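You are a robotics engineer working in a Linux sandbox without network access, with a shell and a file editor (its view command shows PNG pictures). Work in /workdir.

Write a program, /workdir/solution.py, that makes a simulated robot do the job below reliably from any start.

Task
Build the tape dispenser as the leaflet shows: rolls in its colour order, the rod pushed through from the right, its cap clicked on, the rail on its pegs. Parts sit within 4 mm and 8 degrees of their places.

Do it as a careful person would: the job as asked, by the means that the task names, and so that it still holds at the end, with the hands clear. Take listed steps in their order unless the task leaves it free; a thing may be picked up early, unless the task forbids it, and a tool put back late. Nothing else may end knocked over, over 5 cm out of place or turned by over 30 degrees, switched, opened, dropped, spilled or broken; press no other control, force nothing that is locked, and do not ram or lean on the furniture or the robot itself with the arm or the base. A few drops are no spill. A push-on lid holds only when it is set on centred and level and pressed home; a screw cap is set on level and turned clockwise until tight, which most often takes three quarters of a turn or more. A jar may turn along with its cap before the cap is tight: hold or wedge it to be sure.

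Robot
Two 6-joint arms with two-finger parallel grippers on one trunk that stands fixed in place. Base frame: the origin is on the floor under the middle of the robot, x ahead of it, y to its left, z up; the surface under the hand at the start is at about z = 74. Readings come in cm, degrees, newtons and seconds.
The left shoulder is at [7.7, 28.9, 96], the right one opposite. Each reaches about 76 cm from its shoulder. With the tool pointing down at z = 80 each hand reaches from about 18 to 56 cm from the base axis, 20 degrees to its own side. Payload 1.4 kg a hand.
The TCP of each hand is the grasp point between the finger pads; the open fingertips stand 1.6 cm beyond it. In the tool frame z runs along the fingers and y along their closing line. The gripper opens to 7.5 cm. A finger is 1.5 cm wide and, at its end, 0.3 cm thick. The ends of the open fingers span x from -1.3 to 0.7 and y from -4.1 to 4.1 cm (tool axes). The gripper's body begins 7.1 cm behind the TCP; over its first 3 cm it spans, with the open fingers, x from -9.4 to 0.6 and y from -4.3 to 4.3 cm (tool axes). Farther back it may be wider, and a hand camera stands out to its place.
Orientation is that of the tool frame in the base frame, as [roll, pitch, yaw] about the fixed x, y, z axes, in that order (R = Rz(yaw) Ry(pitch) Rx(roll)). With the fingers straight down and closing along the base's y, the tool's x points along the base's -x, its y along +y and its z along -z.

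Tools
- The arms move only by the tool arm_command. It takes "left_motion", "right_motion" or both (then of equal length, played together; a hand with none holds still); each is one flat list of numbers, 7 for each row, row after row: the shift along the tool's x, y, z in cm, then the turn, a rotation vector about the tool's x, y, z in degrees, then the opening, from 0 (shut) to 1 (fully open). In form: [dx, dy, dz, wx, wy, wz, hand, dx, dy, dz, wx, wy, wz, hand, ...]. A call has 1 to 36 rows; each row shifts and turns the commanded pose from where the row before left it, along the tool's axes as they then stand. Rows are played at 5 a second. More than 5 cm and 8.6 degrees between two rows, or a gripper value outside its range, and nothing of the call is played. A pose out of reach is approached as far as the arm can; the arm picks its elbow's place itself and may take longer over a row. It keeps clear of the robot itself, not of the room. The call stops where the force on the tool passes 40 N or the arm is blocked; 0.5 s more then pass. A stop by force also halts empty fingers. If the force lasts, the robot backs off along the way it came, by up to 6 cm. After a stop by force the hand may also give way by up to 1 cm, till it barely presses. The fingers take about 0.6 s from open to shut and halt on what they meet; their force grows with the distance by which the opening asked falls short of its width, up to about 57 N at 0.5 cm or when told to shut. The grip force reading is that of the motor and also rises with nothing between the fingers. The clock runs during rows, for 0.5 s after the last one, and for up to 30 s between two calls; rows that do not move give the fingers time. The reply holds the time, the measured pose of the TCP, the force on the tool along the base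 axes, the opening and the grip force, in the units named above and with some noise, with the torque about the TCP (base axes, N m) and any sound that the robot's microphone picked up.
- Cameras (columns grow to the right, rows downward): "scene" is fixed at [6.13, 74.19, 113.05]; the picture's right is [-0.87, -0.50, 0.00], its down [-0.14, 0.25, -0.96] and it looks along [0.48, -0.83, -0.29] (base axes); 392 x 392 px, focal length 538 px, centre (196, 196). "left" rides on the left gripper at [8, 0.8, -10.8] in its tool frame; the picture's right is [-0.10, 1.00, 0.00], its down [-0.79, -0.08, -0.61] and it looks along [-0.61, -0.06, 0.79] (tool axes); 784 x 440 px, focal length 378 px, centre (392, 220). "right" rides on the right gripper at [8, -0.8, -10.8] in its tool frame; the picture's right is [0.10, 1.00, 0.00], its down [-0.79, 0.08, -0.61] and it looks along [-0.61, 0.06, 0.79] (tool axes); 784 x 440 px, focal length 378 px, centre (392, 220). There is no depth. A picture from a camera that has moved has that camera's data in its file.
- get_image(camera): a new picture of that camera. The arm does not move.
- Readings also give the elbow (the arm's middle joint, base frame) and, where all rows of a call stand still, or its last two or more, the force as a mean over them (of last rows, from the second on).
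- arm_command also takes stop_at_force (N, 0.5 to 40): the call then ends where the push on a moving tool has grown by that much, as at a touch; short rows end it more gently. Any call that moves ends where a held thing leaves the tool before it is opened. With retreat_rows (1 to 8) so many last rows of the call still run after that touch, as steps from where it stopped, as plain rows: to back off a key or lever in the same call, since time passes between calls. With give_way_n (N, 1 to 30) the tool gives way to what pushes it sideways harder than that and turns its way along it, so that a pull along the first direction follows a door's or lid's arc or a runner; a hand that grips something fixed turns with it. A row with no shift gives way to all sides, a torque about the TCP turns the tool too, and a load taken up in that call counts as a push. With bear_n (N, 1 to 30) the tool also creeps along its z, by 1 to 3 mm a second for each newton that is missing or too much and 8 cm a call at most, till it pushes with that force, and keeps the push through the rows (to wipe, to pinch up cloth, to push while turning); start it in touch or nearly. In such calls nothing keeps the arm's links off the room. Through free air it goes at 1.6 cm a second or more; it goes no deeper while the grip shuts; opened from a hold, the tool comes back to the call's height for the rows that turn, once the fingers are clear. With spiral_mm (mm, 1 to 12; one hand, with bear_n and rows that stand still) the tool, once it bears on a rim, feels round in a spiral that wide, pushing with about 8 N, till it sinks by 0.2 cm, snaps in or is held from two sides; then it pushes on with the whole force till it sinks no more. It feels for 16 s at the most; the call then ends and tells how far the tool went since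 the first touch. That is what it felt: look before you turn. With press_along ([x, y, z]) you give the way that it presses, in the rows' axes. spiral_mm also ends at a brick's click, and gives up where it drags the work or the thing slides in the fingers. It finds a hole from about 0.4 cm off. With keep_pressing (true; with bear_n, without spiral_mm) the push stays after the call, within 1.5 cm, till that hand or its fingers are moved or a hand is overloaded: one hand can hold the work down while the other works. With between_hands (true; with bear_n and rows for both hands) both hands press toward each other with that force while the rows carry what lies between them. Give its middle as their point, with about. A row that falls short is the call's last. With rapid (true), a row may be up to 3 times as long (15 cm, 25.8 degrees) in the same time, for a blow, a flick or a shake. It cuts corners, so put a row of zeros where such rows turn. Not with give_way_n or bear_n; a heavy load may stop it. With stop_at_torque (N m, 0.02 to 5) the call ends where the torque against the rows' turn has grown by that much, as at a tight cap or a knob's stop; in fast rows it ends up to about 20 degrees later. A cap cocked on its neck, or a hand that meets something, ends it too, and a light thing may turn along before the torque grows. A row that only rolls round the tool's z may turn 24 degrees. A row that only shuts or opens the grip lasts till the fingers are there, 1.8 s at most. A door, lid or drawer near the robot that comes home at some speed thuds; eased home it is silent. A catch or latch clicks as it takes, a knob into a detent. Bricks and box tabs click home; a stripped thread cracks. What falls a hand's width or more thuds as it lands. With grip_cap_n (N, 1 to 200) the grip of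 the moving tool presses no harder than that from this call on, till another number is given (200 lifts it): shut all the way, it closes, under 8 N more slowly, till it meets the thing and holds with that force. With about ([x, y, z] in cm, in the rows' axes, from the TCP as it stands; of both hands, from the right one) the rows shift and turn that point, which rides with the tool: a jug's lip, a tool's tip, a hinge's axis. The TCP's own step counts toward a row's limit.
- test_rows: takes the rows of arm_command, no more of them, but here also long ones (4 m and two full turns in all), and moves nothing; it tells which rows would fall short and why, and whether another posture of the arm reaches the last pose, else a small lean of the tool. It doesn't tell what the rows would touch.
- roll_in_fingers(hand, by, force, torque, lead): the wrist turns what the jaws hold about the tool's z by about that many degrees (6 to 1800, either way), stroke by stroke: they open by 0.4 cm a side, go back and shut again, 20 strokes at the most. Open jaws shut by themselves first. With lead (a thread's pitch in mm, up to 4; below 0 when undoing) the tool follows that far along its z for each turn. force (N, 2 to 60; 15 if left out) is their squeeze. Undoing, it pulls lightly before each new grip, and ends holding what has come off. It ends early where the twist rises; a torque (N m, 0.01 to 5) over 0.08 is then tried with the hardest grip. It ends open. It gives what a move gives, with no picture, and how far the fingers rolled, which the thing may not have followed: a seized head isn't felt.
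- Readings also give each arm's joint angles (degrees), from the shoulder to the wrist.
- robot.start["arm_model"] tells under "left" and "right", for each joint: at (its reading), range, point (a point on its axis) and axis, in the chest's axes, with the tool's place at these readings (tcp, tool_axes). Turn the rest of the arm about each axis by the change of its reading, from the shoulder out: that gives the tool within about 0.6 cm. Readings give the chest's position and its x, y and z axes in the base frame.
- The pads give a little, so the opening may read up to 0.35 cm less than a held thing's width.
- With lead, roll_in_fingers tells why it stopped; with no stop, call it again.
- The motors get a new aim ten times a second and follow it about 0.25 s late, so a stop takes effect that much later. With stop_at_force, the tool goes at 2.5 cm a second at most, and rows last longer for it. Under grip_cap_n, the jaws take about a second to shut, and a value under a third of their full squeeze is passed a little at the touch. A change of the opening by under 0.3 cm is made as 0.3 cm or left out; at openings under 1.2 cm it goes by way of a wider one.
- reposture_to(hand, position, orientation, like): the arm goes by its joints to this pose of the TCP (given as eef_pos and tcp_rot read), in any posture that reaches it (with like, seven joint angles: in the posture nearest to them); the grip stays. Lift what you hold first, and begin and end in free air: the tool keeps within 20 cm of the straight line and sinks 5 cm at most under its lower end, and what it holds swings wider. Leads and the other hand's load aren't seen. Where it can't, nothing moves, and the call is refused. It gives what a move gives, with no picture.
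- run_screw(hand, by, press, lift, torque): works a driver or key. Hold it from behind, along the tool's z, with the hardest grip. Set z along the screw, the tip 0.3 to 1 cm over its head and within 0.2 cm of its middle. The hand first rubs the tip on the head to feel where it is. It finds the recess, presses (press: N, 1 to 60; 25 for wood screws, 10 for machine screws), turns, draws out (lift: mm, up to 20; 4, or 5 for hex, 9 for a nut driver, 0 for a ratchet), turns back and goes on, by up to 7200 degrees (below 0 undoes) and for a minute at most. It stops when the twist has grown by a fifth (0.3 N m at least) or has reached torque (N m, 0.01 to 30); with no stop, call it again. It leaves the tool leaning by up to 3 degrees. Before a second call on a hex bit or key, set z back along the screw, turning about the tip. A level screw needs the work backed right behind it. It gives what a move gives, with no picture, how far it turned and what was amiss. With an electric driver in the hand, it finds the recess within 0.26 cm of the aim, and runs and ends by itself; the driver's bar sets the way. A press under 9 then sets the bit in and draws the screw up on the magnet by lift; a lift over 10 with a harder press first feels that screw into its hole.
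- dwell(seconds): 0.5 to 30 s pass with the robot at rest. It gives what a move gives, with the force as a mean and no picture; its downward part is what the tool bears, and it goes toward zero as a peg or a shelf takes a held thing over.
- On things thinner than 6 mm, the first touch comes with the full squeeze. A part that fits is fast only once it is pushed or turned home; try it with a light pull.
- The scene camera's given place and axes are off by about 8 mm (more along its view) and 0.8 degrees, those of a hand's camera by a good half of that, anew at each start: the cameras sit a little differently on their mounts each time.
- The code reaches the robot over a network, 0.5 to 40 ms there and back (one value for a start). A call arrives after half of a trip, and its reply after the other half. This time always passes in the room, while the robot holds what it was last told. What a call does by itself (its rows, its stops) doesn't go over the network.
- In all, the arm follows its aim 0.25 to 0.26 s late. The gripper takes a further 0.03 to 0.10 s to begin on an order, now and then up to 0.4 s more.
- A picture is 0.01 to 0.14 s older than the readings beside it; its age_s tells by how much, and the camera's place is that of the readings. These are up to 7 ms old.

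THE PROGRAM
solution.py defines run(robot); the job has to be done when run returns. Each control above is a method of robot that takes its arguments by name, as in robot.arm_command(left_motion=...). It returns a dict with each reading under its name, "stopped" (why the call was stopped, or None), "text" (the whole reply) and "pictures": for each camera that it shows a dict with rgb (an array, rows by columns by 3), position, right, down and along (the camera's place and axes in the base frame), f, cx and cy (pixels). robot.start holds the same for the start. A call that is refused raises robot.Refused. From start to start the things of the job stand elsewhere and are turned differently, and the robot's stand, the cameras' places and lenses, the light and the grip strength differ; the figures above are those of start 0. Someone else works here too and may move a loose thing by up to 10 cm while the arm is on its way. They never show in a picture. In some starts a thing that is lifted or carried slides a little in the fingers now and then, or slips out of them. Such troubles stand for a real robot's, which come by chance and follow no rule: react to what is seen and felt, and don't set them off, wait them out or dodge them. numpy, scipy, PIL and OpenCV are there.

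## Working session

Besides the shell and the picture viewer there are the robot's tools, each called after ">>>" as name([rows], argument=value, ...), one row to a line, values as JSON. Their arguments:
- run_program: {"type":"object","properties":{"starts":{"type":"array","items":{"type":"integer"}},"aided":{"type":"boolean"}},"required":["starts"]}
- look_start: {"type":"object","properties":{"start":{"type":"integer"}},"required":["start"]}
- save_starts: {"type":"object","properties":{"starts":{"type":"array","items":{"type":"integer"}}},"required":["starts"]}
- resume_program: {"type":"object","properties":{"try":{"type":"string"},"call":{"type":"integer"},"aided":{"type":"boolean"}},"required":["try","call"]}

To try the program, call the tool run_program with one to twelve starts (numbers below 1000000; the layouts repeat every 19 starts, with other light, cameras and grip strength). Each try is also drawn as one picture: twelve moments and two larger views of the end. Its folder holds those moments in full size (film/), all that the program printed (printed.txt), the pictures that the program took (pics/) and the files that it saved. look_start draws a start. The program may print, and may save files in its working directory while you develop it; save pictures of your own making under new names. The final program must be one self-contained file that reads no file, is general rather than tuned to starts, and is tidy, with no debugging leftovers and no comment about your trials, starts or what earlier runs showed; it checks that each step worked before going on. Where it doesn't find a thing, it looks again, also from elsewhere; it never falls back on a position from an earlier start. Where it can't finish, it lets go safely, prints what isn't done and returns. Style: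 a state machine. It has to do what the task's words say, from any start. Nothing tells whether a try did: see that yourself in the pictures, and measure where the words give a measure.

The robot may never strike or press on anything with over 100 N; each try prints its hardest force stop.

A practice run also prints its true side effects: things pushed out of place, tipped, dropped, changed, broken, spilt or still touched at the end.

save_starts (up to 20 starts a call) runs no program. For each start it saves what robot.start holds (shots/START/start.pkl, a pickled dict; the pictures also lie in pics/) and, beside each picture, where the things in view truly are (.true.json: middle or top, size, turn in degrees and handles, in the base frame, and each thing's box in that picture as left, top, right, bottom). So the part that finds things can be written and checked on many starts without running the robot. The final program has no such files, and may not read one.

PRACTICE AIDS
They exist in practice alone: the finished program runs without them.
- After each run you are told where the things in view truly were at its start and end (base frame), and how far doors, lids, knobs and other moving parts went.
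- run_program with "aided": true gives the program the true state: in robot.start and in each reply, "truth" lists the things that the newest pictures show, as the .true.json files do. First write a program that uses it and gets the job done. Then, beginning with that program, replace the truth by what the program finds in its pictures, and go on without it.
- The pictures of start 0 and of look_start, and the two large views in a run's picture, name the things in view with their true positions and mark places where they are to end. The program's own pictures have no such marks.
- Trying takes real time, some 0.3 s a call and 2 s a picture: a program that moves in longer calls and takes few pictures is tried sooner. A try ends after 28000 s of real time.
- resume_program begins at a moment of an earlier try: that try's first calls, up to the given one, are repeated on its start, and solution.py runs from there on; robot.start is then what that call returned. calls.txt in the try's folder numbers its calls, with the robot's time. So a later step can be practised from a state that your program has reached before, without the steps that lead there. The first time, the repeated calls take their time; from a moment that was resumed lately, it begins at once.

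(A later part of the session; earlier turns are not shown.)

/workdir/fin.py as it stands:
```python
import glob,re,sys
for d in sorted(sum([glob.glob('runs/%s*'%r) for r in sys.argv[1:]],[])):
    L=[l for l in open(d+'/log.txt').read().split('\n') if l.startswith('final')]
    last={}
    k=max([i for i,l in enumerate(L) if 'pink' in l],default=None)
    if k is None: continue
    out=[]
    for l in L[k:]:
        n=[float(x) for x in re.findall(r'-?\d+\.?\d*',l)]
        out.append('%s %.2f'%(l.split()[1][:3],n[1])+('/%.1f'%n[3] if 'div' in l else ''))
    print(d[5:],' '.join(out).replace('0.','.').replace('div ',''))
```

```bash
cd /workdir && cat src/b_kin.py src/c_view.py src/d_fit.py
```

```text
# ---------------------------------------------------------------- arm model

JOINTS = [0, 1, 3, 4, 5, 6]


class Kinematics:
    """The arm as its motors know it, in the robot's base frame; angles in degrees."""

    def __init__(self, start, hand):
        model = start["arm_model"][hand]
        chest = frame(square_up(np.array(start["chest axes"]).T), start["chest position"])
        self.at = np.array(model["at"], float)[JOINTS]
        self.limits = np.array(model["range"], float)[JOINTS]
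        self.points = apply(chest, model["point"])[JOINTS]
        self.axes = np.array([unit(chest[:3, :3] @ model["axis"][j]) for j in JOINTS])
        self.tool = chest @ frame(square_up(np.array(model["tool_axes"]).T), model["tcp"])
        point, axis = self.points[5], self.axes[5]
        self.wrist = point + axis * ((self.points[4] - point) @ axis)
        self.wrist_in_tool = apply(inverse(self.tool), self.wrist)

    def chain(self, q):
        """The tool's pose and a point and the axis of every joint."""
        R, t, points, axes = EYE, np.zeros(3), [], []
        for point, axis, angle in zip(self.points, self.axes, np.radians(q - self.at)):
            points.append(R @ point + t)
            axes.append(R @ axis)
            R = R @ turn(axis * angle)
            t = points[-1] - R @ point
        return frame(R, t) @ self.tool, np.array(points), np.array(axes)

    def forward(self, q):
        return self.chain(q)[0]

    def jacobian(self, q):
        """Tool shift (cm) and turn (radians) for each degree of each joint."""
        T, points, axes = self.chain(q)
        return np.radians(np.vstack([np.cross(axes, T[:3, 3] - points).T, axes.T]))

    def inverse(self, T):
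        """Joint angles with the elbow up, or None if the pose is too far."""
        p, (up, pitch, _, _, sway, roll) = self.points, self.axes
        wrist = apply(T, self.wrist_in_tool)
        swing = angle_about(up, self.wrist - p[0], wrist - p[0])
        back = turn(-up * swing)
        wrist = p[0] + back @ (wrist - p[0])
        D = back @ T[:3, :3] @ self.tool[:3, :3].T
        side = pitch @ cross(sway, roll)
        lean = (np.arcsin(np.clip(pitch @ D @ roll, -1, 1)) - np.arcsin(pitch @ roll)) * np.sign(side)
        leaned = turn(sway * lean)
        total = angle_about(pitch, leaned @ roll, D @ roll)
        pitched = turn(pitch * total)
        twist = angle_about(roll, sway, (pitched @ leaned).T @ D @ sway)
        reach = wrist - pitched @ (self.wrist - p[3]) - p[1]
        upper, fore = p[2] - p[1], p[3] - p[2]
        bend = (reach @ reach - upper @ upper - fore @ fore) / (2 * np.linalg.norm(upper) * np.linalg.norm(fore))
        if abs(bend) > 1:
            return None
        rest = angle_about(pitch, upper, fore)
        elbow = np.sign(rest) * np.arccos(bend) - rest
        shoulder = angle_about(pitch, upper + turn(pitch * elbow) @ fore, reach)
        q = self.at + np.degrees([swing, shoulder, elbow, total - shoulder - elbow, lean, twist])
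        middle = self.limits.mean(1)
        return middle + wrap(q - middle)


class Calibration:
    """Where the hand truly is for given motor angles, learnt from the camera's fixes on the board.

    Its unknowns are the joints' zero errors, their sag under gravity, their play and the
    board's place. What they leave unexplained at the newest fix is applied near that fix.
    """

    MEAN = np.array([0] * 6 + [0.0, 0.3, 0.4, 0.3, 0.3, 0.0] + [0.18, 0, 0, 0, 0.04, 0.04] + [0] * 4, float)
    SPREAD = np.array([0.7, 1, 2, 2.5, 2.5, 4] + [0.01, 0.3, 0.4, 0.4, 0.4, 0.01] + [0.06, 0.02, 0.02, 0.02, 0.05, 0.05]
                      + [1.5, 1.5, 0.3, 2])
    NOISE = np.array([0.12, 0.12, 0.1, 0.005, 0.005, 0.004])

    def __init__(self, kinematics, board):
        self.kin = kinematics
        self.value = self.MEAN.copy()
        self.value[18:21] = board
        self.cov = np.diag(self.SPREAD ** 2)
        self.anchor, self.rest = None, np.zeros(6)

    def gravity(self, q):
        T, points, axes = self.kin.chain(q)
        centres = [points[1:3].mean(0), points[2:4].mean(0), points[4], points[5] + 5 * T[:3, 2]]
        torque = np.zeros(6)
        for centre, mass, last in zip(centres, (1.0, 0.8, 0.5, 0.9), (1, 2, 3, 5)):
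            arm = centre - points[:last + 1]
            torque[:last + 1] += 0.0981 * mass * (arm[:, 0] * axes[:last + 1, 1] - arm[:, 1] * axes[:last + 1, 0])
        return (torque - [0, 6, 4.7, 0.4, 0, 0]) * [1, 0.2, 1, 1, 1, 1]

    @staticmethod
    def board(value):
        return flat(value[18], value[19], value[21], value[20])

    @property
    def robot(self):
        """The robot's base frame in the board's frame."""
        return inverse(self.board(self.value))

    @staticmethod
    def offsets(value, gravity, side):
        return value[:6] + value[6:12] * gravity - value[12:18] * side

    def modelled(self, q, side, value=None, gravity=None):
        value = self.value if value is None else value
        gravity = self.gravity(q) if gravity is None else gravity
        return inverse(self.board(value)) @ self.kin.forward(q + self.offsets(value, gravity, side))

    def local(self, T):
        if self.anchor is None:
            return np.zeros(6)
        far, angle = apart(self.anchor, T)
        return self.rest * np.exp(-(far / 20) ** 2 - (angle / 60) ** 2)

    def pose(self, q, side):
        T = self.modelled(q, side)
        return nudge(T, self.local(T))

    def joints(self, T, side=0.0):
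        q = self.kin.inverse(self.board(self.value) @ nudge(T, -self.local(T)))
        return None if q is None else q - self.offsets(self.value, self.gravity(q), side)

    def linear(self, q, side):
        gravity = self.gravity(q)
        T = self.modelled(q, side, self.value, gravity)
        steps = np.eye(len(self.value)) * 0.01
        return T, np.array([difference(T, self.modelled(q, side, self.value + s, gravity)) for s in steps]).T / 0.01

    def misfit(self, q, side, poses):
        """Squared Mahalanobis distance of each of these true poses from the expected one."""
        T, H = self.linear(q, side)
        weight = np.linalg.inv(H @ self.cov @ H.T + np.diag((1.5 * self.NOISE) ** 2))
        errors = np.array([difference(T, P) for P in poses])
        return np.einsum("ni,ij,nj->n", errors, weight, errors)

    def learn(self, q, side, true):
        before = self.value.copy()
        for _ in range(2):
            T, H = self.linear(q, side)
            gain = self.cov @ H.T @ np.linalg.inv(H @ self.cov @ H.T + np.diag(self.NOISE ** 2))
            self.value = before + gain @ (difference(T, true) + H @ (self.value - before))
        self.cov = self.cov - gain @ H @ self.cov
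        self.cov = (self.cov + self.cov.T) / 2

    def pin(self, q, side, true):
        self.anchor, self.rest = true, difference(self.modelled(q, side), true)


# ---------------------------------------------------------------- pictures

GRID = 2.0
BOARD = np.array([17.0, 43.0])
MAT_COLOUR = np.array([101.0, 120.0, 158.0])


def ground(points):
    """The level of the board, or of the table round it, under these points."""
    return -0.8 * (np.abs(points[..., :2]) > BOARD + 0.5).any(-1)


def sample(image, uv):
    """Bilinear samples at pixel coordinates; zero outside the picture."""
    points = (uv.reshape(-1, 2) - 0.5).clip(-9999, 9999).astype(np.float32)
    padded = np.zeros((-(-max(len(points), 1) // 1000) * 1000, 2), np.float32)
    padded[:len(points)] = points
    out = cv2.remap(image, padded.reshape(-1, 1000, 2), None, cv2.INTER_LINEAR, borderValue=0)
    return out.reshape((-1,) + image.shape[2:])[:len(points)].reshape(uv.shape[:-1] + image.shape[2:]).astype(np.float32)


def ramp(value, low, high):
    return np.clip((value - low) / (high - low), 0, 1)


def square(size):
    return np.ones((size, size), np.uint8)


def band(value, low, high, soft):
    return ramp(value, low - soft, low + soft) * (1 - ramp(value, high - soft, high + soft))


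class Shades:
    """The colours of a picture, scaled so that the mat has about its standard colour."""

    def __init__(self, raw):
        self.raw, self.gain = raw.astype(np.float32), np.ones(3, np.float32)
        small = cv2.GaussianBlur(self.raw, (0, 0), 2)[::4, ::4] + 4
        r, g, b = cv2.split(small)
        mat = (b > 1.33 * r) & (b > 1.15 * g) & (g > r) & (g < 1.4 * r) & (b > 80)
        if mat.sum() >= 300:
            gain = (MAT_COLOUR + 4) / np.median(small[mat], axis=0)
            self.gain[:] = gain[1] * (gain / gain[1]) ** 0.6
        r, g, b = cv2.split(np.log(cv2.GaussianBlur(self.raw * self.gain, (0, 0), 1.0) + 8))
        self.warm, self.tint, self.light = r - b, r + b - 2 * g, g - float(np.log(MAT_COLOUR[1] + 8))
        self.hue, self.chroma = np.degrees(np.arctan2(self.tint, self.warm)), np.hypot(self.tint, self.warm)

    def hued(self, low, high, chroma):
        half = (high - low) / 2
        outside = ramp(np.abs(wrap(self.hue - low - half)), half - 3, half + 3)
        return (1 - outside) * ramp(self.chroma, 0.8 * chroma, 1.2 * chroma)


COLOURS = {
    "mat": lambda s: s.hued(143, 179, 0.24) * (1 - ramp(s.chroma, 0.6, 0.7)) * ramp(s.light, -1.3, -1.0),
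    "white": lambda s: band(s.warm, -0.17, 0.24, 0.05) * band(s.tint, -0.17, 0.14, 0.04) * ramp(s.light, -0.6, -0.3),
    "steel": lambda s: band(s.warm, -0.2, 0.4, 0.05) * band(s.tint, -0.17, 0.14, 0.04) * ramp(s.light, -0.6, -0.3),
    "wood": lambda s: np.maximum(s.hued(-22, 20, 0.25), s.hued(-50, 20, 0.13) * ramp(s.raw[..., 0], 240, 250)),
    "table": lambda s: ramp(s.warm, -0.1, 0.1),
    "glare": lambda s: ramp(s.light, 0.3, 0.5) * (1 - ramp(s.chroma, 0.15, 0.3)),
    "dark": lambda s: band(s.warm, -0.33, 0.33, 0.05) * (1 - ramp(s.light, 0.0, 0.25)),
    "red": lambda s: s.hued(26, 56, 0.42),
    "pink": lambda s: s.hued(56, 93, 0.17),
    "purple": lambda s: s.hued(95, 136, 0.24),
    "blue": lambda s: np.maximum(s.hued(180, 228, 0.2), s.hued(162, 200, 0.62)),
    "green": lambda s: s.hued(234, 292, 0.22),
    "yellow": lambda s: s.hued(298, 338, 0.2),
}


class View:
    """One picture of a hand camera, with the camera's pose and the fingers in front of it."""

    def __init__(self, picture):
        self.raw = np.ascontiguousarray(np.asarray(picture["rgb"])[..., :3], np.uint8)
        self.f, self.centre = picture["f"], np.array([picture["cx"], picture["cy"]])
        self.size = np.array(self.raw.shape[1::-1])
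        self.given = frame(square_up(np.array([picture[k] for k in ("right", "down", "along")]).T), picture["position"])
        self.pose, self.fixed, self.fingers, self.tool = None, False, [], None
        shades = Shades(self.raw)
        self.gain, self.uncovered = shades.gain, None
        self.maps = {colour: (255 * rule(shades) + 0.5).astype(np.uint8) for colour, rule in COLOURS.items()}

    def stand(self, tool, mount, width):
        """Sets the pose of the hand that took the picture."""
        self.tool, self.pose = tool, tool @ mount
        self.fingers = finger_solids(tool, width) + [(PALM, tool)]

    def map(self, colour):
        """How much each pixel looks like that material, from 0 to 1."""
        return self.maps[colour].astype(np.float32) / 255

    def likeness(self, colour, uv):
        """The same, at these pixel coordinates."""
        return sample(self.maps[colour], uv) / 255

    def rays(self, uv):
        return np.c_[(uv - self.centre) / self.f, np.ones(len(uv))]

    def project(self, points, pose=None):
        local = apply(inverse(self.pose if pose is None else pose), points)
        return self.centre + self.f * local[..., :2] / np.maximum(local[..., 2:], 0.5)

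    def inside(self, uv, border=2):
        return ((uv > border) & (uv < self.size - border)).all(-1)

    def onto(self, uv, z, pose=None):
        """Where the sight lines of these pixels meet the level z."""
        pose = self.pose if pose is None else pose
        rays = self.rays(uv) @ pose[:3, :3].T
        return pose[:3, 3] + rays * ((z - pose[2, 3]) / np.minimum(rays[:, 2], -1e-3))[:, None]

    def clear(self):
        """The pixels that the hands do not cover."""
        if self.uncovered is None:
            mask = np.ones(self.raw.shape[:2], np.uint8)
            for solid, T in self.fingers:
                points = apply(T, solid.points)
                if apply(inverse(self.pose), points)[:, 2].max() > 2:
                    cv2.fillConvexPoly(mask, cv2.convexHull(self.project(points).clip(-9999, 9999).astype(np.int32)), 0)
            self.uncovered = cv2.erode(mask, square(11))
        return self.uncovered

    def hidden(self, points, others=(), margin=0.12, fingers=True):
        """Which points lie behind the fingers or behind one of the (solid, pose) pairs."""
        eye, out = self.pose[:3, 3], np.zeros(len(points), bool)
        rays = points - eye
        rays = rays / np.linalg.norm(rays, axis=1, keepdims=True)
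        for solid, T in itertools.chain(self.fingers if fingers else (), others):
            middle = apply(T, solid.centre) - eye
            close = middle @ middle - np.maximum(rays @ middle, 0) ** 2 < (solid.radius + 3 * abs(margin)) ** 2
            if close.any():
                back = inverse(T)
                out[close] |= solid.blocks(apply(back, eye), apply(back, points[close]), margin)
        return out


def grid_points(view):
    """Sub-pixel points on the mat's thin bright lines, with the lines' normals."""
    mat = cv2.morphologyEx((view.map("mat") > 0.5).astype(np.uint8), cv2.MORPH_CLOSE, square(3))
    mat = cv2.erode(mat, square(7), borderValue=0) > 0
    if mat.sum() < 2000:
        return np.zeros((0, 2)), np.zeros((0, 2))
    grey = cv2.GaussianBlur(np.log(view.raw[..., :2].sum(2, np.float32) + 30), (0, 0), 1.1)
    gx, gy = (cv2.Sobel(grey, cv2.CV_32F, i, 1 - i) / 8 for i in (1, 0))
    xx, xy, yy = (cv2.Sobel(grey, cv2.CV_32F, i, 2 - i) / 4 for i in (2, 1, 0))
    angle = np.arctan2(cv2.GaussianBlur(2 * gx * gy, (0, 0), 3), cv2.GaussianBlur(gx * gx - gy * gy, (0, 0), 3)) / 2
    nx, ny = np.cos(angle), np.sin(angle)
    crest = -(xx * nx * nx + 2 * xy * nx * ny + yy * ny * ny)
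    offset = (gx * nx + gy * ny) / np.maximum(crest, 1e-6)
    on = mat & (crest > max(2.6 * np.median(np.abs((xx - yy)[mat])), 0.002)) & (np.abs(offset) < 0.6)
    rows, columns = np.nonzero(on)
    normals = np.c_[nx[on], ny[on]]
    return np.c_[columns, rows] + 0.5 + normals * offset[on][:, None], normals


def grid_fix(view, guess):
    """The camera's pose from the grid, true up to whole cells; None if the grid is not clear."""
    uv, normals = grid_points(view)
    if len(uv) < 200:
        return None
    R, t, rays = guess[:3, :3], guess[:3, 3], view.rays(uv)
    planes = np.cross(rays, np.c_[-normals[:, 1], normals[:, 0], np.zeros(len(uv))])
    planes /= np.linalg.norm(planes, axis=1, keepdims=True)
    for scale in (0.2, 0.15, 0.1, 0.07, 0.05):
        turned = planes @ R.T
        along = np.abs(turned[:, :2]).argmin(1)
        error, J = turned[np.arange(len(uv)), along], np.cross(turned, EYE[along])[:, 2]
        weighted = J / (1 + (error / scale) ** 2) ** 2
        R = turn(-Z * (weighted @ error) / (weighted @ J + 0.3)) @ R
    keep = (np.abs(error) < 0.17) & (rays @ R[2] < -0.3 * np.linalg.norm(rays, axis=1))
    rays, across = rays[keep], 1 - along[keep]
    if min((across == 0).sum(), (across == 1).sum()) < 50:
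        return None
    index = np.arange(len(rays))
    few = np.concatenate([index[across == k][::max(1, (across == k).sum() // 350)] for k in (0, 1)])
    heights = t[2] + np.arange(-2.5, 2.51, 0.1)

    def regularity(rotation):
        d = rays[few] @ rotation.T
        waves = np.exp(-2j * np.pi / GRID * heights[:, None] * d[np.arange(len(few)), across[few]] / d[:, 2])
        sums = np.array([waves[:, across[few] == k].mean(1) for k in (0, 1)])
        i = np.abs(sums).sum(0).argmax()
        return np.abs(sums[:, i]).sum(), rotation, heights[i], -np.angle(sums[:, i]) * GRID / 2 / np.pi

    def most_regular(rotations):
        return max(map(regularity, rotations), key=lambda result: result[0])

    for tilts in ((0,), np.arange(-4, 5) * 0.026):
        best = most_regular(turn([a, b, 0]) @ R for a in tilts for b in tilts)
        for step in (0.02, 0.01, 0.005):
            for _ in range(4):
                tried = most_regular(turn(s * step * a) @ best[1] for a in EYE for s in (1, -1))
                if tried[0] <= best[0]:
                    break
                best = tried
        if best[0] > 1.7:
            break
    _, R, height, phase = best
    t = np.r_[phase + GRID * np.round((t[:2] - phase) / GRID), height]
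    for scale in (5, 4, 3, 2, 1.5, 1, 0.7, 0.5, 0.5):
        d = rays @ R.T
        on_line = t - d * (t[2] / d[:, 2])[:, None]
        on_line[index, across] = np.round(on_line[index, across] / GRID) * GRID
        direction = EYE[1 - across]
        planes = np.cross(on_line - t, direction)
        pixels = view.f / np.linalg.norm((planes @ R)[:, :2], axis=1)
        error = (planes * d).sum(1) * pixels
        J = np.c_[-np.cross(direction, d), np.cross(d, planes)] * pixels[:, None]
        weighted = J.T / (1 + (error / scale) ** 2) ** 2
        information = weighted @ J + np.diag([1, 1, 1, 100, 100, 100])
        step = -np.linalg.solve(information, weighted @ error)
        t, R = t + step[:3], turn(step[3:]) @ R
    good = np.abs(error) < 1
    clear = min(good[across == k].mean() for k in (0, 1)) > 0.6
    if not clear or np.sqrt(np.diag(np.linalg.inv(information))[:3].max()) > 0.1:
        return None
    return frame(R, t)


def edge_cells(view, pose):
    """By how many cells the pose is off along x and along y, where a rim of the board shows it."""
    mat = cv2.morphologyEx(view.map("mat"), cv2.MORPH_CLOSE, square(3)) * view.clear()
    table = view.map("table") * view.clear()
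    _, labels, stats, _ = cv2.connectedComponentsWithStats((cv2.erode(mat, square(7)) > 0.5).astype(np.uint8))
    u, v = np.meshgrid(np.arange(4, view.size[0], 8), np.arange(4, view.size[1], 8))
    solid = (labels[v, u] > 0) & (stats[labels[v, u], 4] > 2500)
    ground = view.onto(np.c_[u[solid], v[solid]], 0, pose)
    ground = ground[np.linalg.norm(ground - pose[:3, 3], axis=1) < 3 * pose[2, 3]]
    cells = [None, None]
    for k in (0, 1) if len(ground) > 50 else ():
        best = 8.0
        run = np.arange(ground[:, 1 - k].min(), ground[:, 1 - k].max(), 0.5)
        for sign in (1, -1):
            outer = np.sort(sign * ground[:, k])[-4]
            for rim in 1 + GRID * (np.floor((outer - 1) / GRID) + np.arange(3)):
                points = np.zeros((3, len(run), 3))
                points[..., 1 - k], points[..., k] = run, sign * (rim + np.array([[-0.45], [0.45], [1.5]]))
                uv = view.project(points, pose)
                length = 0.5 * (sample(mat, uv[0]) * (1 - sample(mat, uv[1])) * sample(table, uv[2]) > 0.5).sum()
                if length > best:
                    best, cells[k] = length, int(round(sign * (BOARD[k] - rim) / GRID))
    return cells


# ---------------------------------------------------------------- fitting outlines

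def along_path(points, spacing):
    """Evenly spaced points of a polyline, with its direction at each."""
    points = np.asarray(points, float)
    steps = np.diff(points, axis=0)
    lengths = np.maximum(np.linalg.norm(steps, axis=1), 1e-9)
    ends = np.cumsum(lengths)
    count = max(int(ends[-1] / spacing), 1)
    at = (np.arange(count) + 0.5) * ends[-1] / count
    i = np.searchsorted(ends, at)
    directions = steps[i] / lengths[i, None]
    return points[i + 1] - directions * (ends[i] - at)[:, None], directions


def closed(points):
    return np.vstack([points, points[:1]])


class Shape:
    """A rigid part: convex bodies, and borders of its faces that show as edges.

    A border is a polyline and its face's normal; the face lies to the left of it. The colour
    is one for all, or one for each outlined body.
    """

    def __init__(self, colour, bodies, outlined=(), borders=(), spacing=0.3):
        self.colours, self.spacing = (colour,) if isinstance(colour, str) else colour, spacing
        self.solids = [Solid(points) for points in bodies]
        self.outlined = [self.solids[i] for i in outlined]
        self.points = np.vstack([solid.points for solid in self.solids])
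        self.borders = np.zeros((0, 4, 3))
        for path, normal in borders:
            points, directions = along_path(path, spacing)
            normals = np.tile(np.asarray(normal, float), (len(points), 1))
            rows = np.stack([points, directions, np.cross(normals, directions), normals], 1)
            self.borders = np.vstack([self.borders, rows])

    def at(self, pose):
        return [(solid, pose) for solid in self.solids]

    def edges(self, view, pose, others):
        """Visible edge points in the part's frame, their outward picture normals, and their body (-1 on borders)."""
        eye = apply(inverse(pose), view.pose[:3, 3])
        sight = eye - self.borders[:, 0]
        facing = (sight * self.borders[:, 3]).sum(1) > 0.15 * np.linalg.norm(sight, axis=1)
        rows = [self.borders[facing, :3]]
        for solid in self.outlined:
            hull = cv2.convexHull(view.project(apply(pose, solid.points)).astype(np.float32), returnPoints=False).ravel()
            points, directions = along_path(closed(solid.points[hull]), self.spacing)
            rows.append(np.stack([points, directions, solid.centre - points], 1))
        points, directions, inward = np.vstack(rows).transpose(1, 0, 2)
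        body = np.repeat(np.arange(len(rows)) - 1, [len(row) for row in rows])
        uv, ahead, within = (view.project(apply(pose, points + 0.01 * d)) for d in (0, directions, inward))
        normals = (ahead - uv)[:, ::-1] * [1, -1]
        normals /= np.maximum(np.linalg.norm(normals, axis=1, keepdims=True), 1e-9)
        normals *= -np.sign(((within - uv) * normals).sum(1, keepdims=True))
        keep = view.inside(uv, 6) & (apply(inverse(view.pose) @ pose, points)[:, 2] > 2)
        if "steel" in self.colours:   # its underside mirrors the mat
            keep &= (body != self.colours.index("steel")) | (points * (1, 0, 1) @ pose[2, :3] > -0.2)
        if keep.any():
            world = apply(pose, points[keep])
            keep[keep] = ~view.hidden(world, others) & ~view.hidden(world, self.at(pose), -0.03, fingers=False)
        return points[keep], normals[keep], body[keep]


def edge_candidates(view, colours, uv, normals, body, reach):
    """Offsets along the normals at which the picture has an edge of that material, and their scores."""
    t = np.arange(-reach - 4, reach + 5)
    line = uv[:, None] + t[:, None] * normals[:, None]
    beside = 1.2 * normals[:, None, ::-1] * [1, -1]
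    rgb = sum(sample(view.raw, line + k * beside) for k in (-1, 0, 1)) * view.gain / 3
    material = np.choose(body.clip(0, len(colours) - 1)[:, None], [view.likeness(c, line) for c in colours])
    material = np.maximum(material, 0.25 * view.likeness("glare", line))

    def moved(values, *offsets):
        return sum(values[:, 4 + k:len(t) - 4 + k] for k in offsets) / len(offsets)

    slope = np.zeros(rgb.shape[:2])
    slope[:, 1:-1] = np.linalg.norm(rgb[:, 2:] - rgb[:, :-2], axis=2)
    before, here, after = (moved(slope, k) for k in (-1, 0, 1))
    step = np.linalg.norm(moved(rgb, 2, 3) - moved(rgb, -2, -3), axis=2)
    contrast = np.minimum(2 * here, step) / (moved(rgb, 0).mean(2) + 40)
    score = contrast ** 2 / (contrast ** 2 + 0.2 ** 2) * (0.15 + 0.85 * moved(material, -3, -4))
    score *= 1 - 0.5 * (body >= 0)[:, None] * moved(material, 3, 4)
    score *= (here >= before) & (here > after) & view.inside(line[:, 4:-4], 5)
    return t[4:-4] + 0.5 * (after - before) / np.maximum(2 * here - before - after, 1e-6).clip(np.abs(after - before)), score


class Fit:
    """The pose at which a shape's edges match the pictures best, near an expected pose.

    The spread holds the expected error along (cm) and about (degrees) the shape's own axes through the pivot.
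    Of the `count` edge points in sight, `support` is the share that the pictures bear out.
    """

    def __init__(self, shape, expected, spread, views, others=(), pivot=(0, 0, 0)):
        self.shape, self.views, self.others, self.pivot = shape, views, others, np.array(pivot, float)
        self.scale = np.r_[spread[:3], np.radians(spread[3:])]
        self.pose, self.state = expected, np.zeros(6)
        self.support, self.count = 0.0, 0
        if self.measure(None):
            self.guess()
            self.refine((3, 2))
        if self.measure(6):
            self.refine((2, 1.3, 1))
        if self.measure(4):
            self.refine((1, 0.8, 0.8))
            self.count, self.support = len(self.J), float((self.matches(1.2)[1] > 0.2).mean())

    @property
    def sure(self):
        return self.count > 25 and self.support > 0.6

    def measure(self, reach):
        found = []
        for view in self.views:
            points, normals, body = self.shape.edges(view, self.pose, self.others)
            if len(points):
                T = inverse(view.pose) @ self.pose
                local = apply(T, points)
                pull = np.c_[normals, -(normals * local[:, :2]).sum(1) / local[:, 2]] * view.f / local[:, 2:] @ T[:3, :3]
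                J = np.c_[pull, np.cross(points - self.pivot, pull)] * self.scale
                found.append((view, view.project(apply(self.pose, points)), normals, body, J))
        if sum(len(f[1]) for f in found) < 8:
            return False
        self.J, self.step = np.vstack([f[4] for f in found]), np.zeros(6)
        self.reach = reach or int(np.clip(2.5 * np.percentile(np.linalg.norm(self.J, axis=1), 80), 6, 45))
        candidates = [edge_candidates(f[0], self.shape.colours, *f[1:4], self.reach) for f in found]
        self.offsets, self.scores = (np.vstack(c) for c in zip(*candidates))
        return True

    def guess(self):
        """Random search over the whole spread, narrowing round the best matches."""
        random, few = np.random.default_rng(0), slice(None, None, 1 + len(self.J) // 250)
        J, scores, rows = self.J[few], self.scores[few], np.arange(len(self.J[few]))
        best, width = np.zeros((1, 6)), 1.2
        for blur in (self.reach / 7, self.reach / 12, self.reach / 20, 0):
            blur = max(blur, 1.2)
            shifts = np.arange(-int(2.5 * blur), int(2.5 * blur) + 1)
            padded = np.pad(scores, ((0, 0), (len(shifts), len(shifts))))
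            profile = np.max([np.roll(padded, k, 1) * np.exp(-0.5 * (k / blur) ** 2) for k in shifts], axis=0)
            tried = np.vstack([best, best[random.integers(len(best), size=1500)] + width * random.normal(size=(1500, 6))])
            tried *= self.scale > 0
            columns = np.rint(tried @ J.T + self.reach + len(shifts)).astype(int).clip(0, profile.shape[1] - 1)
            merit = profile[rows, columns].mean(1) - 0.006 * (tried ** 2).sum(1)
            best, width = tried[np.argsort(-merit)[:12]], width / 2.5
        self.step = best[0]

    def matches(self, width):
        misses = self.offsets - (self.J @ self.step)[:, None]
        value = self.scores * np.exp(-0.5 * (misses / width) ** 2)
        rows, best = np.arange(len(value)), value.argmax(1)
        return self.offsets[rows, best], value[rows, best]

    def refine(self, widths):
        for width in widths:
            targets, weights = self.matches(width)
            weighted = self.J.T * weights * 0.5
            self.step = np.linalg.solve(weighted @ self.J + np.eye(6), weighted @ targets - self.state)
        move = self.step * self.scale
        self.pose = self.pose @ frame(turn(move[3:]), move[:3] + self.pivot) @ shift(*-self.pivot)
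        self.state = self.state + self.step
```

```bash
cd /workdir && cp -r src src_bak5 && cat ed6.py && cat xdev.py | head -70 && python3 - <<'E'
import glob
for p in sorted(glob.glob('src/*.py')):
    for i,l in enumerate(open(p),1):
        if not l.rstrip().endswith('#dev') and len(l.rstrip())>120: print(p,i,len(l.rstrip()))
E
python3 -m pyflakes --version; python3 -m pylint --version; python3 --version
```

```text
import glob
def sub(f,old,new):
    p=glob.glob('/workdir/src/%s_*.py'%f)[0];s=open(p).read()
    assert s.count(old)==1,(f,old,s.count(old))
    open(p,'w').write(s.replace(old,new))
if __name__=='__main__':
    sub('e','''    borders = [(rectangle(4.8, 10.0, DECK - 0.02), Z), ([(-1.75, -8.7, DECK), (-1.75, 8.7, DECK)], Z),
               ([(-4.8, 10, 0.02), (-4.8, -10, 0.02)], -X)]
    borders += [([(AXIS_X - 0.8 * side, y + 0.35 * side, DECK), (AXIS_X + 0.8 * side, y + 0.35 * side, DECK)], Z)
                for y in SLOTS for side in (1, -1)]
''','''    rim, foot = DECK + 0.07, 0.18
    tops = ([(-1.75, -8.7), (-1.75, 8.7)], [(-1.75, 10), (-4.8, 10), (-4.8, -10), (-1.75, -10)],
            [(4.15, -10), (4.8, -10), (4.8, 10), (4.15, 10)])
    borders = [([(x, y, rim) for x, y in path], Z) for path in tops] + [([(-4.8, 10, foot), (-4.8, -10, foot)], -X)]
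    for side in (1, -1):
        end = [(4.8, 10, rim), (4.8, 10, foot), (-4.8, 10, foot), (-4.8, 10, rim)]
        borders += [(np.array(end) * [side, side, 1], side * Y),
                    ([(AXIS_X + x * side, 10 * side, DECK - 0.02) for x in (2.9, -2.9)], Z)]
        borders += [([(AXIS_X + x * side, y + 0.35 * side, DECK) for x in (-0.8, 0.8)], Z) for y in SLOTS]
''')
    sub('e','''def rectangle(x, y, z):
    return closed(np.array([(-x, -y, z), (x, -y, z), (x, y, z), (-x, y, z)], float))


''','')
    sub('i','''            fits = [max(fits[0], self.fit(self.base, self.base.pose, self.base.spread, views), key=lambda fit: fit.support)]
''','''            moved = self.fit(self.base, self.base.pose, self.base.spread, views)
            if (moved.support - max(fits[0].support, 0.6)) * moved.count > 8:
                fits = [moved]
''')
    sub('j','self.watch(arm, (AXIS_X, 0, AXIS_Z), 0, 5, 25)','self.watch(arm, (-0.3, 0, AXIS_Z), 0, 5, 25)')
    # the table round the board
    sub('c','''def sample(image, uv):''','''def ground(points):
    """The level of the board, or of the table round it, under these points."""
    return -0.8 * (np.abs(points[..., :2]) > BOARD + 0.5).any(-1)


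def sample(image, uv):''')
    sub('g','''def candidates(views, shape, rest, yaws, count, taken):
    """The likeliest poses of a shape that rests somewhere on the board, best first."""
    xs, ys = (np.arange(-half + CELL, half, CELL) for half in BOARD)
    plane, layers, pad = box(xs, ys, (0,)), {}, 30
    probes = template(shape, rest)
''','''def candidates(views, shape, rest, yaws, count, taken, margin):
    """The likeliest poses of a shape that rests on the board or within a margin round it, best first."""
    xs, ys = (np.arange(-half + CELL, half, CELL) for half in BOARD + margin)
    plane, layers, pad = box(xs, ys, (0,)), {}, 30
    plane[:, 2] = ground(plane)
    probes = template(shape, rest)
''')
    sub('g','''        found.append(flat(xs[i], ys[j], yaws[scores[:, i, j].argmax()]) @ rest)''','''        found.append(frame(p=plane[i * len(ys) + j]) @ spin(Z, yaws[scores[:, i, j].argmax()]) @ rest)''')
    sub('h','''    def search(self, views, least):
        """Finds in these pictures the parts whose place is not known; each find explains what it hides."""''','''    def search(self, views, least, margin):
        """Finds in these pictures the parts whose place is not known; each find explains what it hides.

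        What can roll is also looked for within the margin round the board.
        """''')
    sub('h','self.search_shape(shape, views, threshold)','self.search_shape(shape, views, threshold, margin)')
    sub('h','def search_shape(self, shape, views, threshold):','def search_shape(self, shape, views, threshold, margin):')
    sub('h','candidates(views, shape, rest, yaws, count, self.bodies(racks=False)):','candidates(views, shape, rest, yaws, count, self.bodies(racks=False), margin * part.round):')
    sub('h','''            part.pose = self.fit(part, part.pose, np.array(part.spread) / 2, views).pose
''','''            part.pose = self.fit(part, part.pose, np.array(part.spread) / 2, views).pose
            behind = (apply(part.pose, part.shape.points) @ (1, 0, -LEAFLET_LEAN)).max() - LEAFLET_FOOT
            self.leaflet = shift(x=np.clip(behind, self.leaflet[0, 3], 5))   # it stands behind what lies before it
''')
    sub('h','''LEAFLET = Solid([(x + 0.25 * z, y, z) for x in (19.5, 32) for y in (-32, 30) for z in (-1, 29)])
BESIDE = [Solid(box((-17, 32), (side * 47, side * 75), (-1, 6))) for side in (1, -1)]''','''LEAFLET_FOOT, LEAFLET_LEAN = 19.5, 0.25
LEAFLET = Solid([(x + LEAFLET_LEAN * z, y, z) for x in (LEAFLET_FOOT, 32) for y in (-32, 30) for z in (-1, 29)])
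BESIDE = [Solid(box((-17, 32), (side * 47, side * 75), (-1, 6))) for side in (1, -1)]''')
    sub('h','''        self.racks = []
''','''        self.racks, self.leaflet = [], shift()
''')
    sub('h','''        fixed = [(solid, np.eye(4)) for solid in (LEAFLET, *BESIDE)]
        least = clearance(hand + [forearm], self.bodies([part]) + fixed, min(lowest(hand), enough))''','''        fixed = [(LEAFLET, self.leaflet)] + [(solid, shift()) for solid in BESIDE]
        points = np.vstack([apply(T, solid.points) for solid, T in hand])
        least = clearance(hand + [forearm], self.bodies([part]) + fixed, min(enough, (points[:, 2] - ground(points)).min()))''')
    sub('i','[(LEAFLET, np.eye(4))]','[(LEAFLET, self.leaflet)]')
    sub('i','either_way(0, (0, 0, 1.35), 0, (0, 20), 2.5, 4.2) + either_way(0, (0, 0, 0), 90, (-40, 50, 90), 4.4, 6.2)','''(either_way(0, (0, 0, 1.35), 0, (0, 20, 40), 2.5, 4.2)
                    + either_way(0, (0, 0, 0), 90, (-40, 50, 90), 4.4, 6.2))''')
    sub('j','for stations, least in ((SURVEY, 0.6), (SEARCH, 0.5)):','for stations, least, margin in ((SURVEY, 0.6, 0), (SEARCH, 0.5, 10)):')
    sub('j','self.search(views, least)','self.search(views, least, margin)')
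import pickle,traceback,glob,copy
class Proxy:
    def __init__(s,robot): s.r=robot;s.n=0;s.start=robot.start;s.Refused=robot.Refused;s.time=robot.start['time']
    def __getattr__(s,k):
        f=getattr(s.r,k)
        def g(**kw):
            s.n+=1;out=f(**kw);s.time=out.get('time',s.time);return out
        return g
CK=[]
def tru(J,tag):
    a=getattr(J,'right',J);R=a.robot
    if 'truth' not in a.reply: return
    t=R.get_image(camera='left')['truth']+R.get_image(camera='right')['truth']
    get=lambda n:sorted({tuple(x['centre']):x for x in t if x['name']==n}.values(),key=lambda x:x['centre'][1])
    if not get('dispenser base'): return
    b=get('dispenser base')[0];B=inverse(flat(*b['centre'][:2],wrap(b['yaw']+90,180),74.88))
    rel=lambda x,ref:'(%.1f %.1f %.1f/%s)'%(*(apply(B,x['centre'])-ref),x.get('tilt'))
    out=[rel(d,(AXIS_X,SLOTS[np.abs(SLOTS-apply(B,d['centre'])[1]).argmin()],AXIS_Z)) for d in get('divider')]
    for n,S in(('dispenser rod',ROD_SEAT),('end cap',CAP_SEAT),('front rail',RAIL_SEAT)):
        out+=[n.split()[-1]+rel(x,S[:3,3]) for x in get(n) if np.abs(apply(B,x['centre'])-S[:3,3])[[0,2]].max()<4]
    out+=['rolls']+['%.1f'%min(apply(B,d['centre'])[1]-CRADLES,key=abs) for d in get('washi tape')]
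    note('TRUE',tag,b['centre'][:2],b['yaw'],*out)
def checkpoint(J,state):
    P=J.left.robot
    arms=[dict(cal={k:getattr(a.cal,k) for k in('value','cov','anchor','rest')},lag=dict(a.lag.__dict__),f={k:getattr(a,k) for k in('q','slack','mount','aim','opening','hold','width','origin')},load=a.load and J.parts.index(a.load),grasp=a.grasp and a.grasp._replace(arm=None)._asdict()) for a in J.arms]
    job={k:v for k,v in J.__dict__.items() if isinstance(v,(int,float,bool,str,tuple,type(None),collections.Counter)) and k!='arms' and not isinstance(v,Grasp)}
    CK.append(copy.deepcopy(dict(n=P.n,time=P.time,state=state,arms=arms,job=job,parts=[(p.pose,p.spread,p.seat,p.place) for p in J.parts],racks=[(s.points,T) for s,T in J.racks],start={k:v for k,v in J.start.items() if k not in('pictures','truth')})))
    note('==',state,'call',P.n,'t',P.time)
def restore(P):
    now=P.start
    import base64
    c=pickle.loads(base64.b64decode(CKPT))
    assert abs(c['time']-now['time'])<3,(c['time'],now['time'])
    P.start=c['start'];P.n=c['n'];J=Job(P);J.__dict__.update(c['job']);J.lookouts=[]
    for a,d in zip(J.arms,c['arms']):
        a.cal.__dict__.update(d['cal']);a.lag.__dict__.update(d['lag']);a.__dict__.update(d['f']);a.read(now)
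        a.load=None if d['load'] is None else J.parts[d['load']];a.grasp=d['grasp'] and Grasp(**d['grasp'])._replace(arm=a)
        for g in(J.head_grasp,J.cap_grasp):
            if a.grasp and np.allclose(a.grasp.tool,g.tool): a.grasp=g
    for p,d in zip(J.parts,c['parts']): p.pose,p.spread,p.seat,p.place=(*d,None)[:4]
    for p in J.dividers:
        if p.seat is not None: p.place=shift(AXIS_X,SLOTS[np.abs(SLOTS-p.seat[1,3]).argmin()],AXIS_Z)
    J.racks=[(Solid(p),T) for p,T in c['racks']]
    return J,c['state']
def run(robot):
    P=Proxy(robot)
    try:
        J,state=restore(P) if robot.start['time']>0.5 else (Job(P),'get_bearings')
        if 'experiment' in globals(): experiment(J,state)
        else: J.run(state if hasattr(J,state) else J.next_state())
        checkpoint(J,'end')
    except Exception: print(traceback.format_exc()[-500:])
    open('log.txt','w').write('\n'.join(LOG))
    for n,o in(('keep',KEEP),('trace',TRACE),('ck',CK)): pickle.dump(o,open(n+'.pkl','wb'))
src/c_view.py 19 121
src/d_fit.py 49 121
src/d_fit.py 87 125
src/d_fit.py 122 121
src/d_fit.py 143 122
src/e_parts.py 9 124
src/e_parts.py 83 121
src/f_arm.py 45 122
src/f_arm.py 295 121
src/g_find.py 55 125
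src/g_find.py 64 122
src/h_scene.py 51 124
src/h_scene.py 63 122
src/h_scene.py 116 121
src/h_scene.py 136 124
src/i_hands.py 32 124
src/i_hands.py 78 123
src/i_hands.py 127 124
src/i_hands.py 217 124
src/i_hands.py 223 122
src/i_hands.py 271 121
src/i_hands.py 285 121
src/j_job.py 27 122
src/j_job.py 52 126
src/j_job.py 66 121
src/j_job.py 121 123
Python 3.13.15
python3.13: No module named pyflakes
python3.13: No module named pylint
```

```bash
cd /workdir && python3 fin.py 064_start82 064_start83 064_start84 064_start85 064_start86 064_start87 064_start88 064_start89 | cut -c1-220; grep -h '^hold' runs/064_start82/log.txt | awk '{print}' | sed -E 's/  */ /g' | cut -c1-60 | awk 'NR%1==0' | head -40
```

```text
064_start82 pin -.05 yel .28 gre .25 blu .25 pur .21 rod -.04 cap -.10 -.00/.1 .01/-.2 .04/-.1 .01/-.2 .05/-.4 .04/-.3 rai .02
064_start83 pin .00 yel .21 gre .22 blu .19 pur .16 rod -.05 cap -.21 .04/-.5 .01/-.2 -.08/1.0 .02/-.2 -.02/.2 .02/-.2 rai -.06
064_start84 pin .01 yel .33 gre .27 blu .21 pur .25 rod -.03 cap -.13 .05/-.6 .02/.0 .02/-.1 -.08/1.5 .05/-.7 .03/-.2 rai .06
064_start85 pin -.22 yel .06 gre .20 blu .11 pur .24 rod .07 cap -.05 .02/-.2 .00/.1 -.02/.1 .01/-.0 -.03/.3 .01/.0 rai -.09
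064_start86 pin .01 yel .23 gre .23 blu .18 pur .25 rod -.10 cap -.20 -.00/.1 .06/-1.0 .06/-.9 -.10/1.5 .01/-.0 -.04/.4 rai -.00
064_start87 pin .12 yel .07 gre .24 blu .15 pur .23 rod -.04 cap -.16 .04/-.8 .07/-1.2 -.04/.4 -.03/.3 .08/-1.4 -.00/.1 rai -.05
064_start88 pin -.08 yel .22 gre .21 blu .22 pur .21 rod -.04 cap -.15 .01/-.1 .02/-.3 -.04/.3 -.01/.1 .01/-.1 .02/.0 rai -.04
064_start89 pin -.10 yel .28 gre .21 blu .21 pur .19 rod -.05 cap -.10 .00/.0 -.04/.8 -.02/.3 .00/-.1 .01/-.0 .00/.0 rai .05
hold [ 0. -0.08 0.17 -0.2 -0.63 -0.61] 0.95 150
hold [ 0. -0.02 -0.01 0.06 0.25 -0.29] 0.98 150
hold [-0. -0.01 -0.01 0.07 0.07 0.17] 0.96 150
hold [-0. 0. 0. -0.07 -0.06 0. ] 0.97 150
hold [ 0.02 -0.1 0.35 -0.44 -0.14 -0.99] 0.97 148
hold [-0.01 -0.05 -0.03 0.31 -0.04 -0.14] 0.95 148
hold [-0.03 -0.3 -0.61 4.1 -0.97 0.57] 0.76 156
hold [-0.02 0.01 -0.2 -3.28 -0.06 0.04] 0.78 159
hold [ 0.04 0.11 -0.07 -2.87 0.84 -0.53] 0.88 159
hold [ 0. 0.01 0. -0.03 0.11 -0.12] 0.87 158
hold [ 0.02 -0.08 0.07 -0.88 0.43 -0.07] 0.92 150
hold [-0.03 -0.08 -0.06 0.54 -0. -0.02] 0.91 150
hold [-0.01 -0.09 0.03 -0.19 0.36 -0.52] 0.93 149
hold [ 0.01 0.01 0. -0.01 0.09 0.03] 0.98 150
hold [ 0.03 0.04 -0.28 -2.06 -0.25 0.3 ] 0.93 153
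hold [-0.03 -0.12 -0.09 0.81 0.4 -0.34] 0.93 149
hold [ 0.01 0.02 0.02 -0.14 0.12 -0.03] 0.95 150
hold [ 0.14 -0.01 0.16 0.93 -0.01 -0.11] 0.97 61
hold [-0.08 0.02 -0.02 0.49 -0.04 -0.01] 1.00 61
hold [ 0.08 0.02 -0.02 0.48 0.13 -0.45] 0.82 60
hold [-0.02 -0.02 0.01 -0.07 0.1 -0.26] 0.80 61
hold [ 0.12 -0.02 0.19 1.53 -0.04 -0.27] 0.95 61
hold [-0.02 -0.01 0.02 0.09 0.05 -0.16] 0.95 61
hold [ 0.04 -0.06 0.07 -0.18 0.07 -0.15] 0.91 64
hold [-0.01 -0.01 0. -0.08 0.06 -0.13] 0.91 64
hold [ 0.24 0. -0.07 0.19 0.19 -0.57] 1.00 62
hold [ 0. -0.01 -0.01 -0.03 0.17 -0.46] 0.98 62
hold [ 0.14 0.07 0.22 0.35 -0.03 -0.87] 0.88 198
hold [ 0.07 0.14 -0.05 -0.05 0. 0.04] 0.90 307
hold [ 0.01 0.04 -0.02 0. 0. 0.07] 0.93 314
hold [ 0.02 0.08 -0.02 -0.84 0.06 0.02] 0.84 55
hold [-0. -0.01 -0.01 -0.15 0.01 0.07] 0.84 55
hold [-0. -0.02 -0.01 -0.1 0.01 -0.03] 0.82 55
hold [0.06 0.02 0.16 0.58 0.21 0.27] 0.90 175
hold [-0. -0.01 -0.02 -0.08 -0.27 0. ] 0.96 174
```

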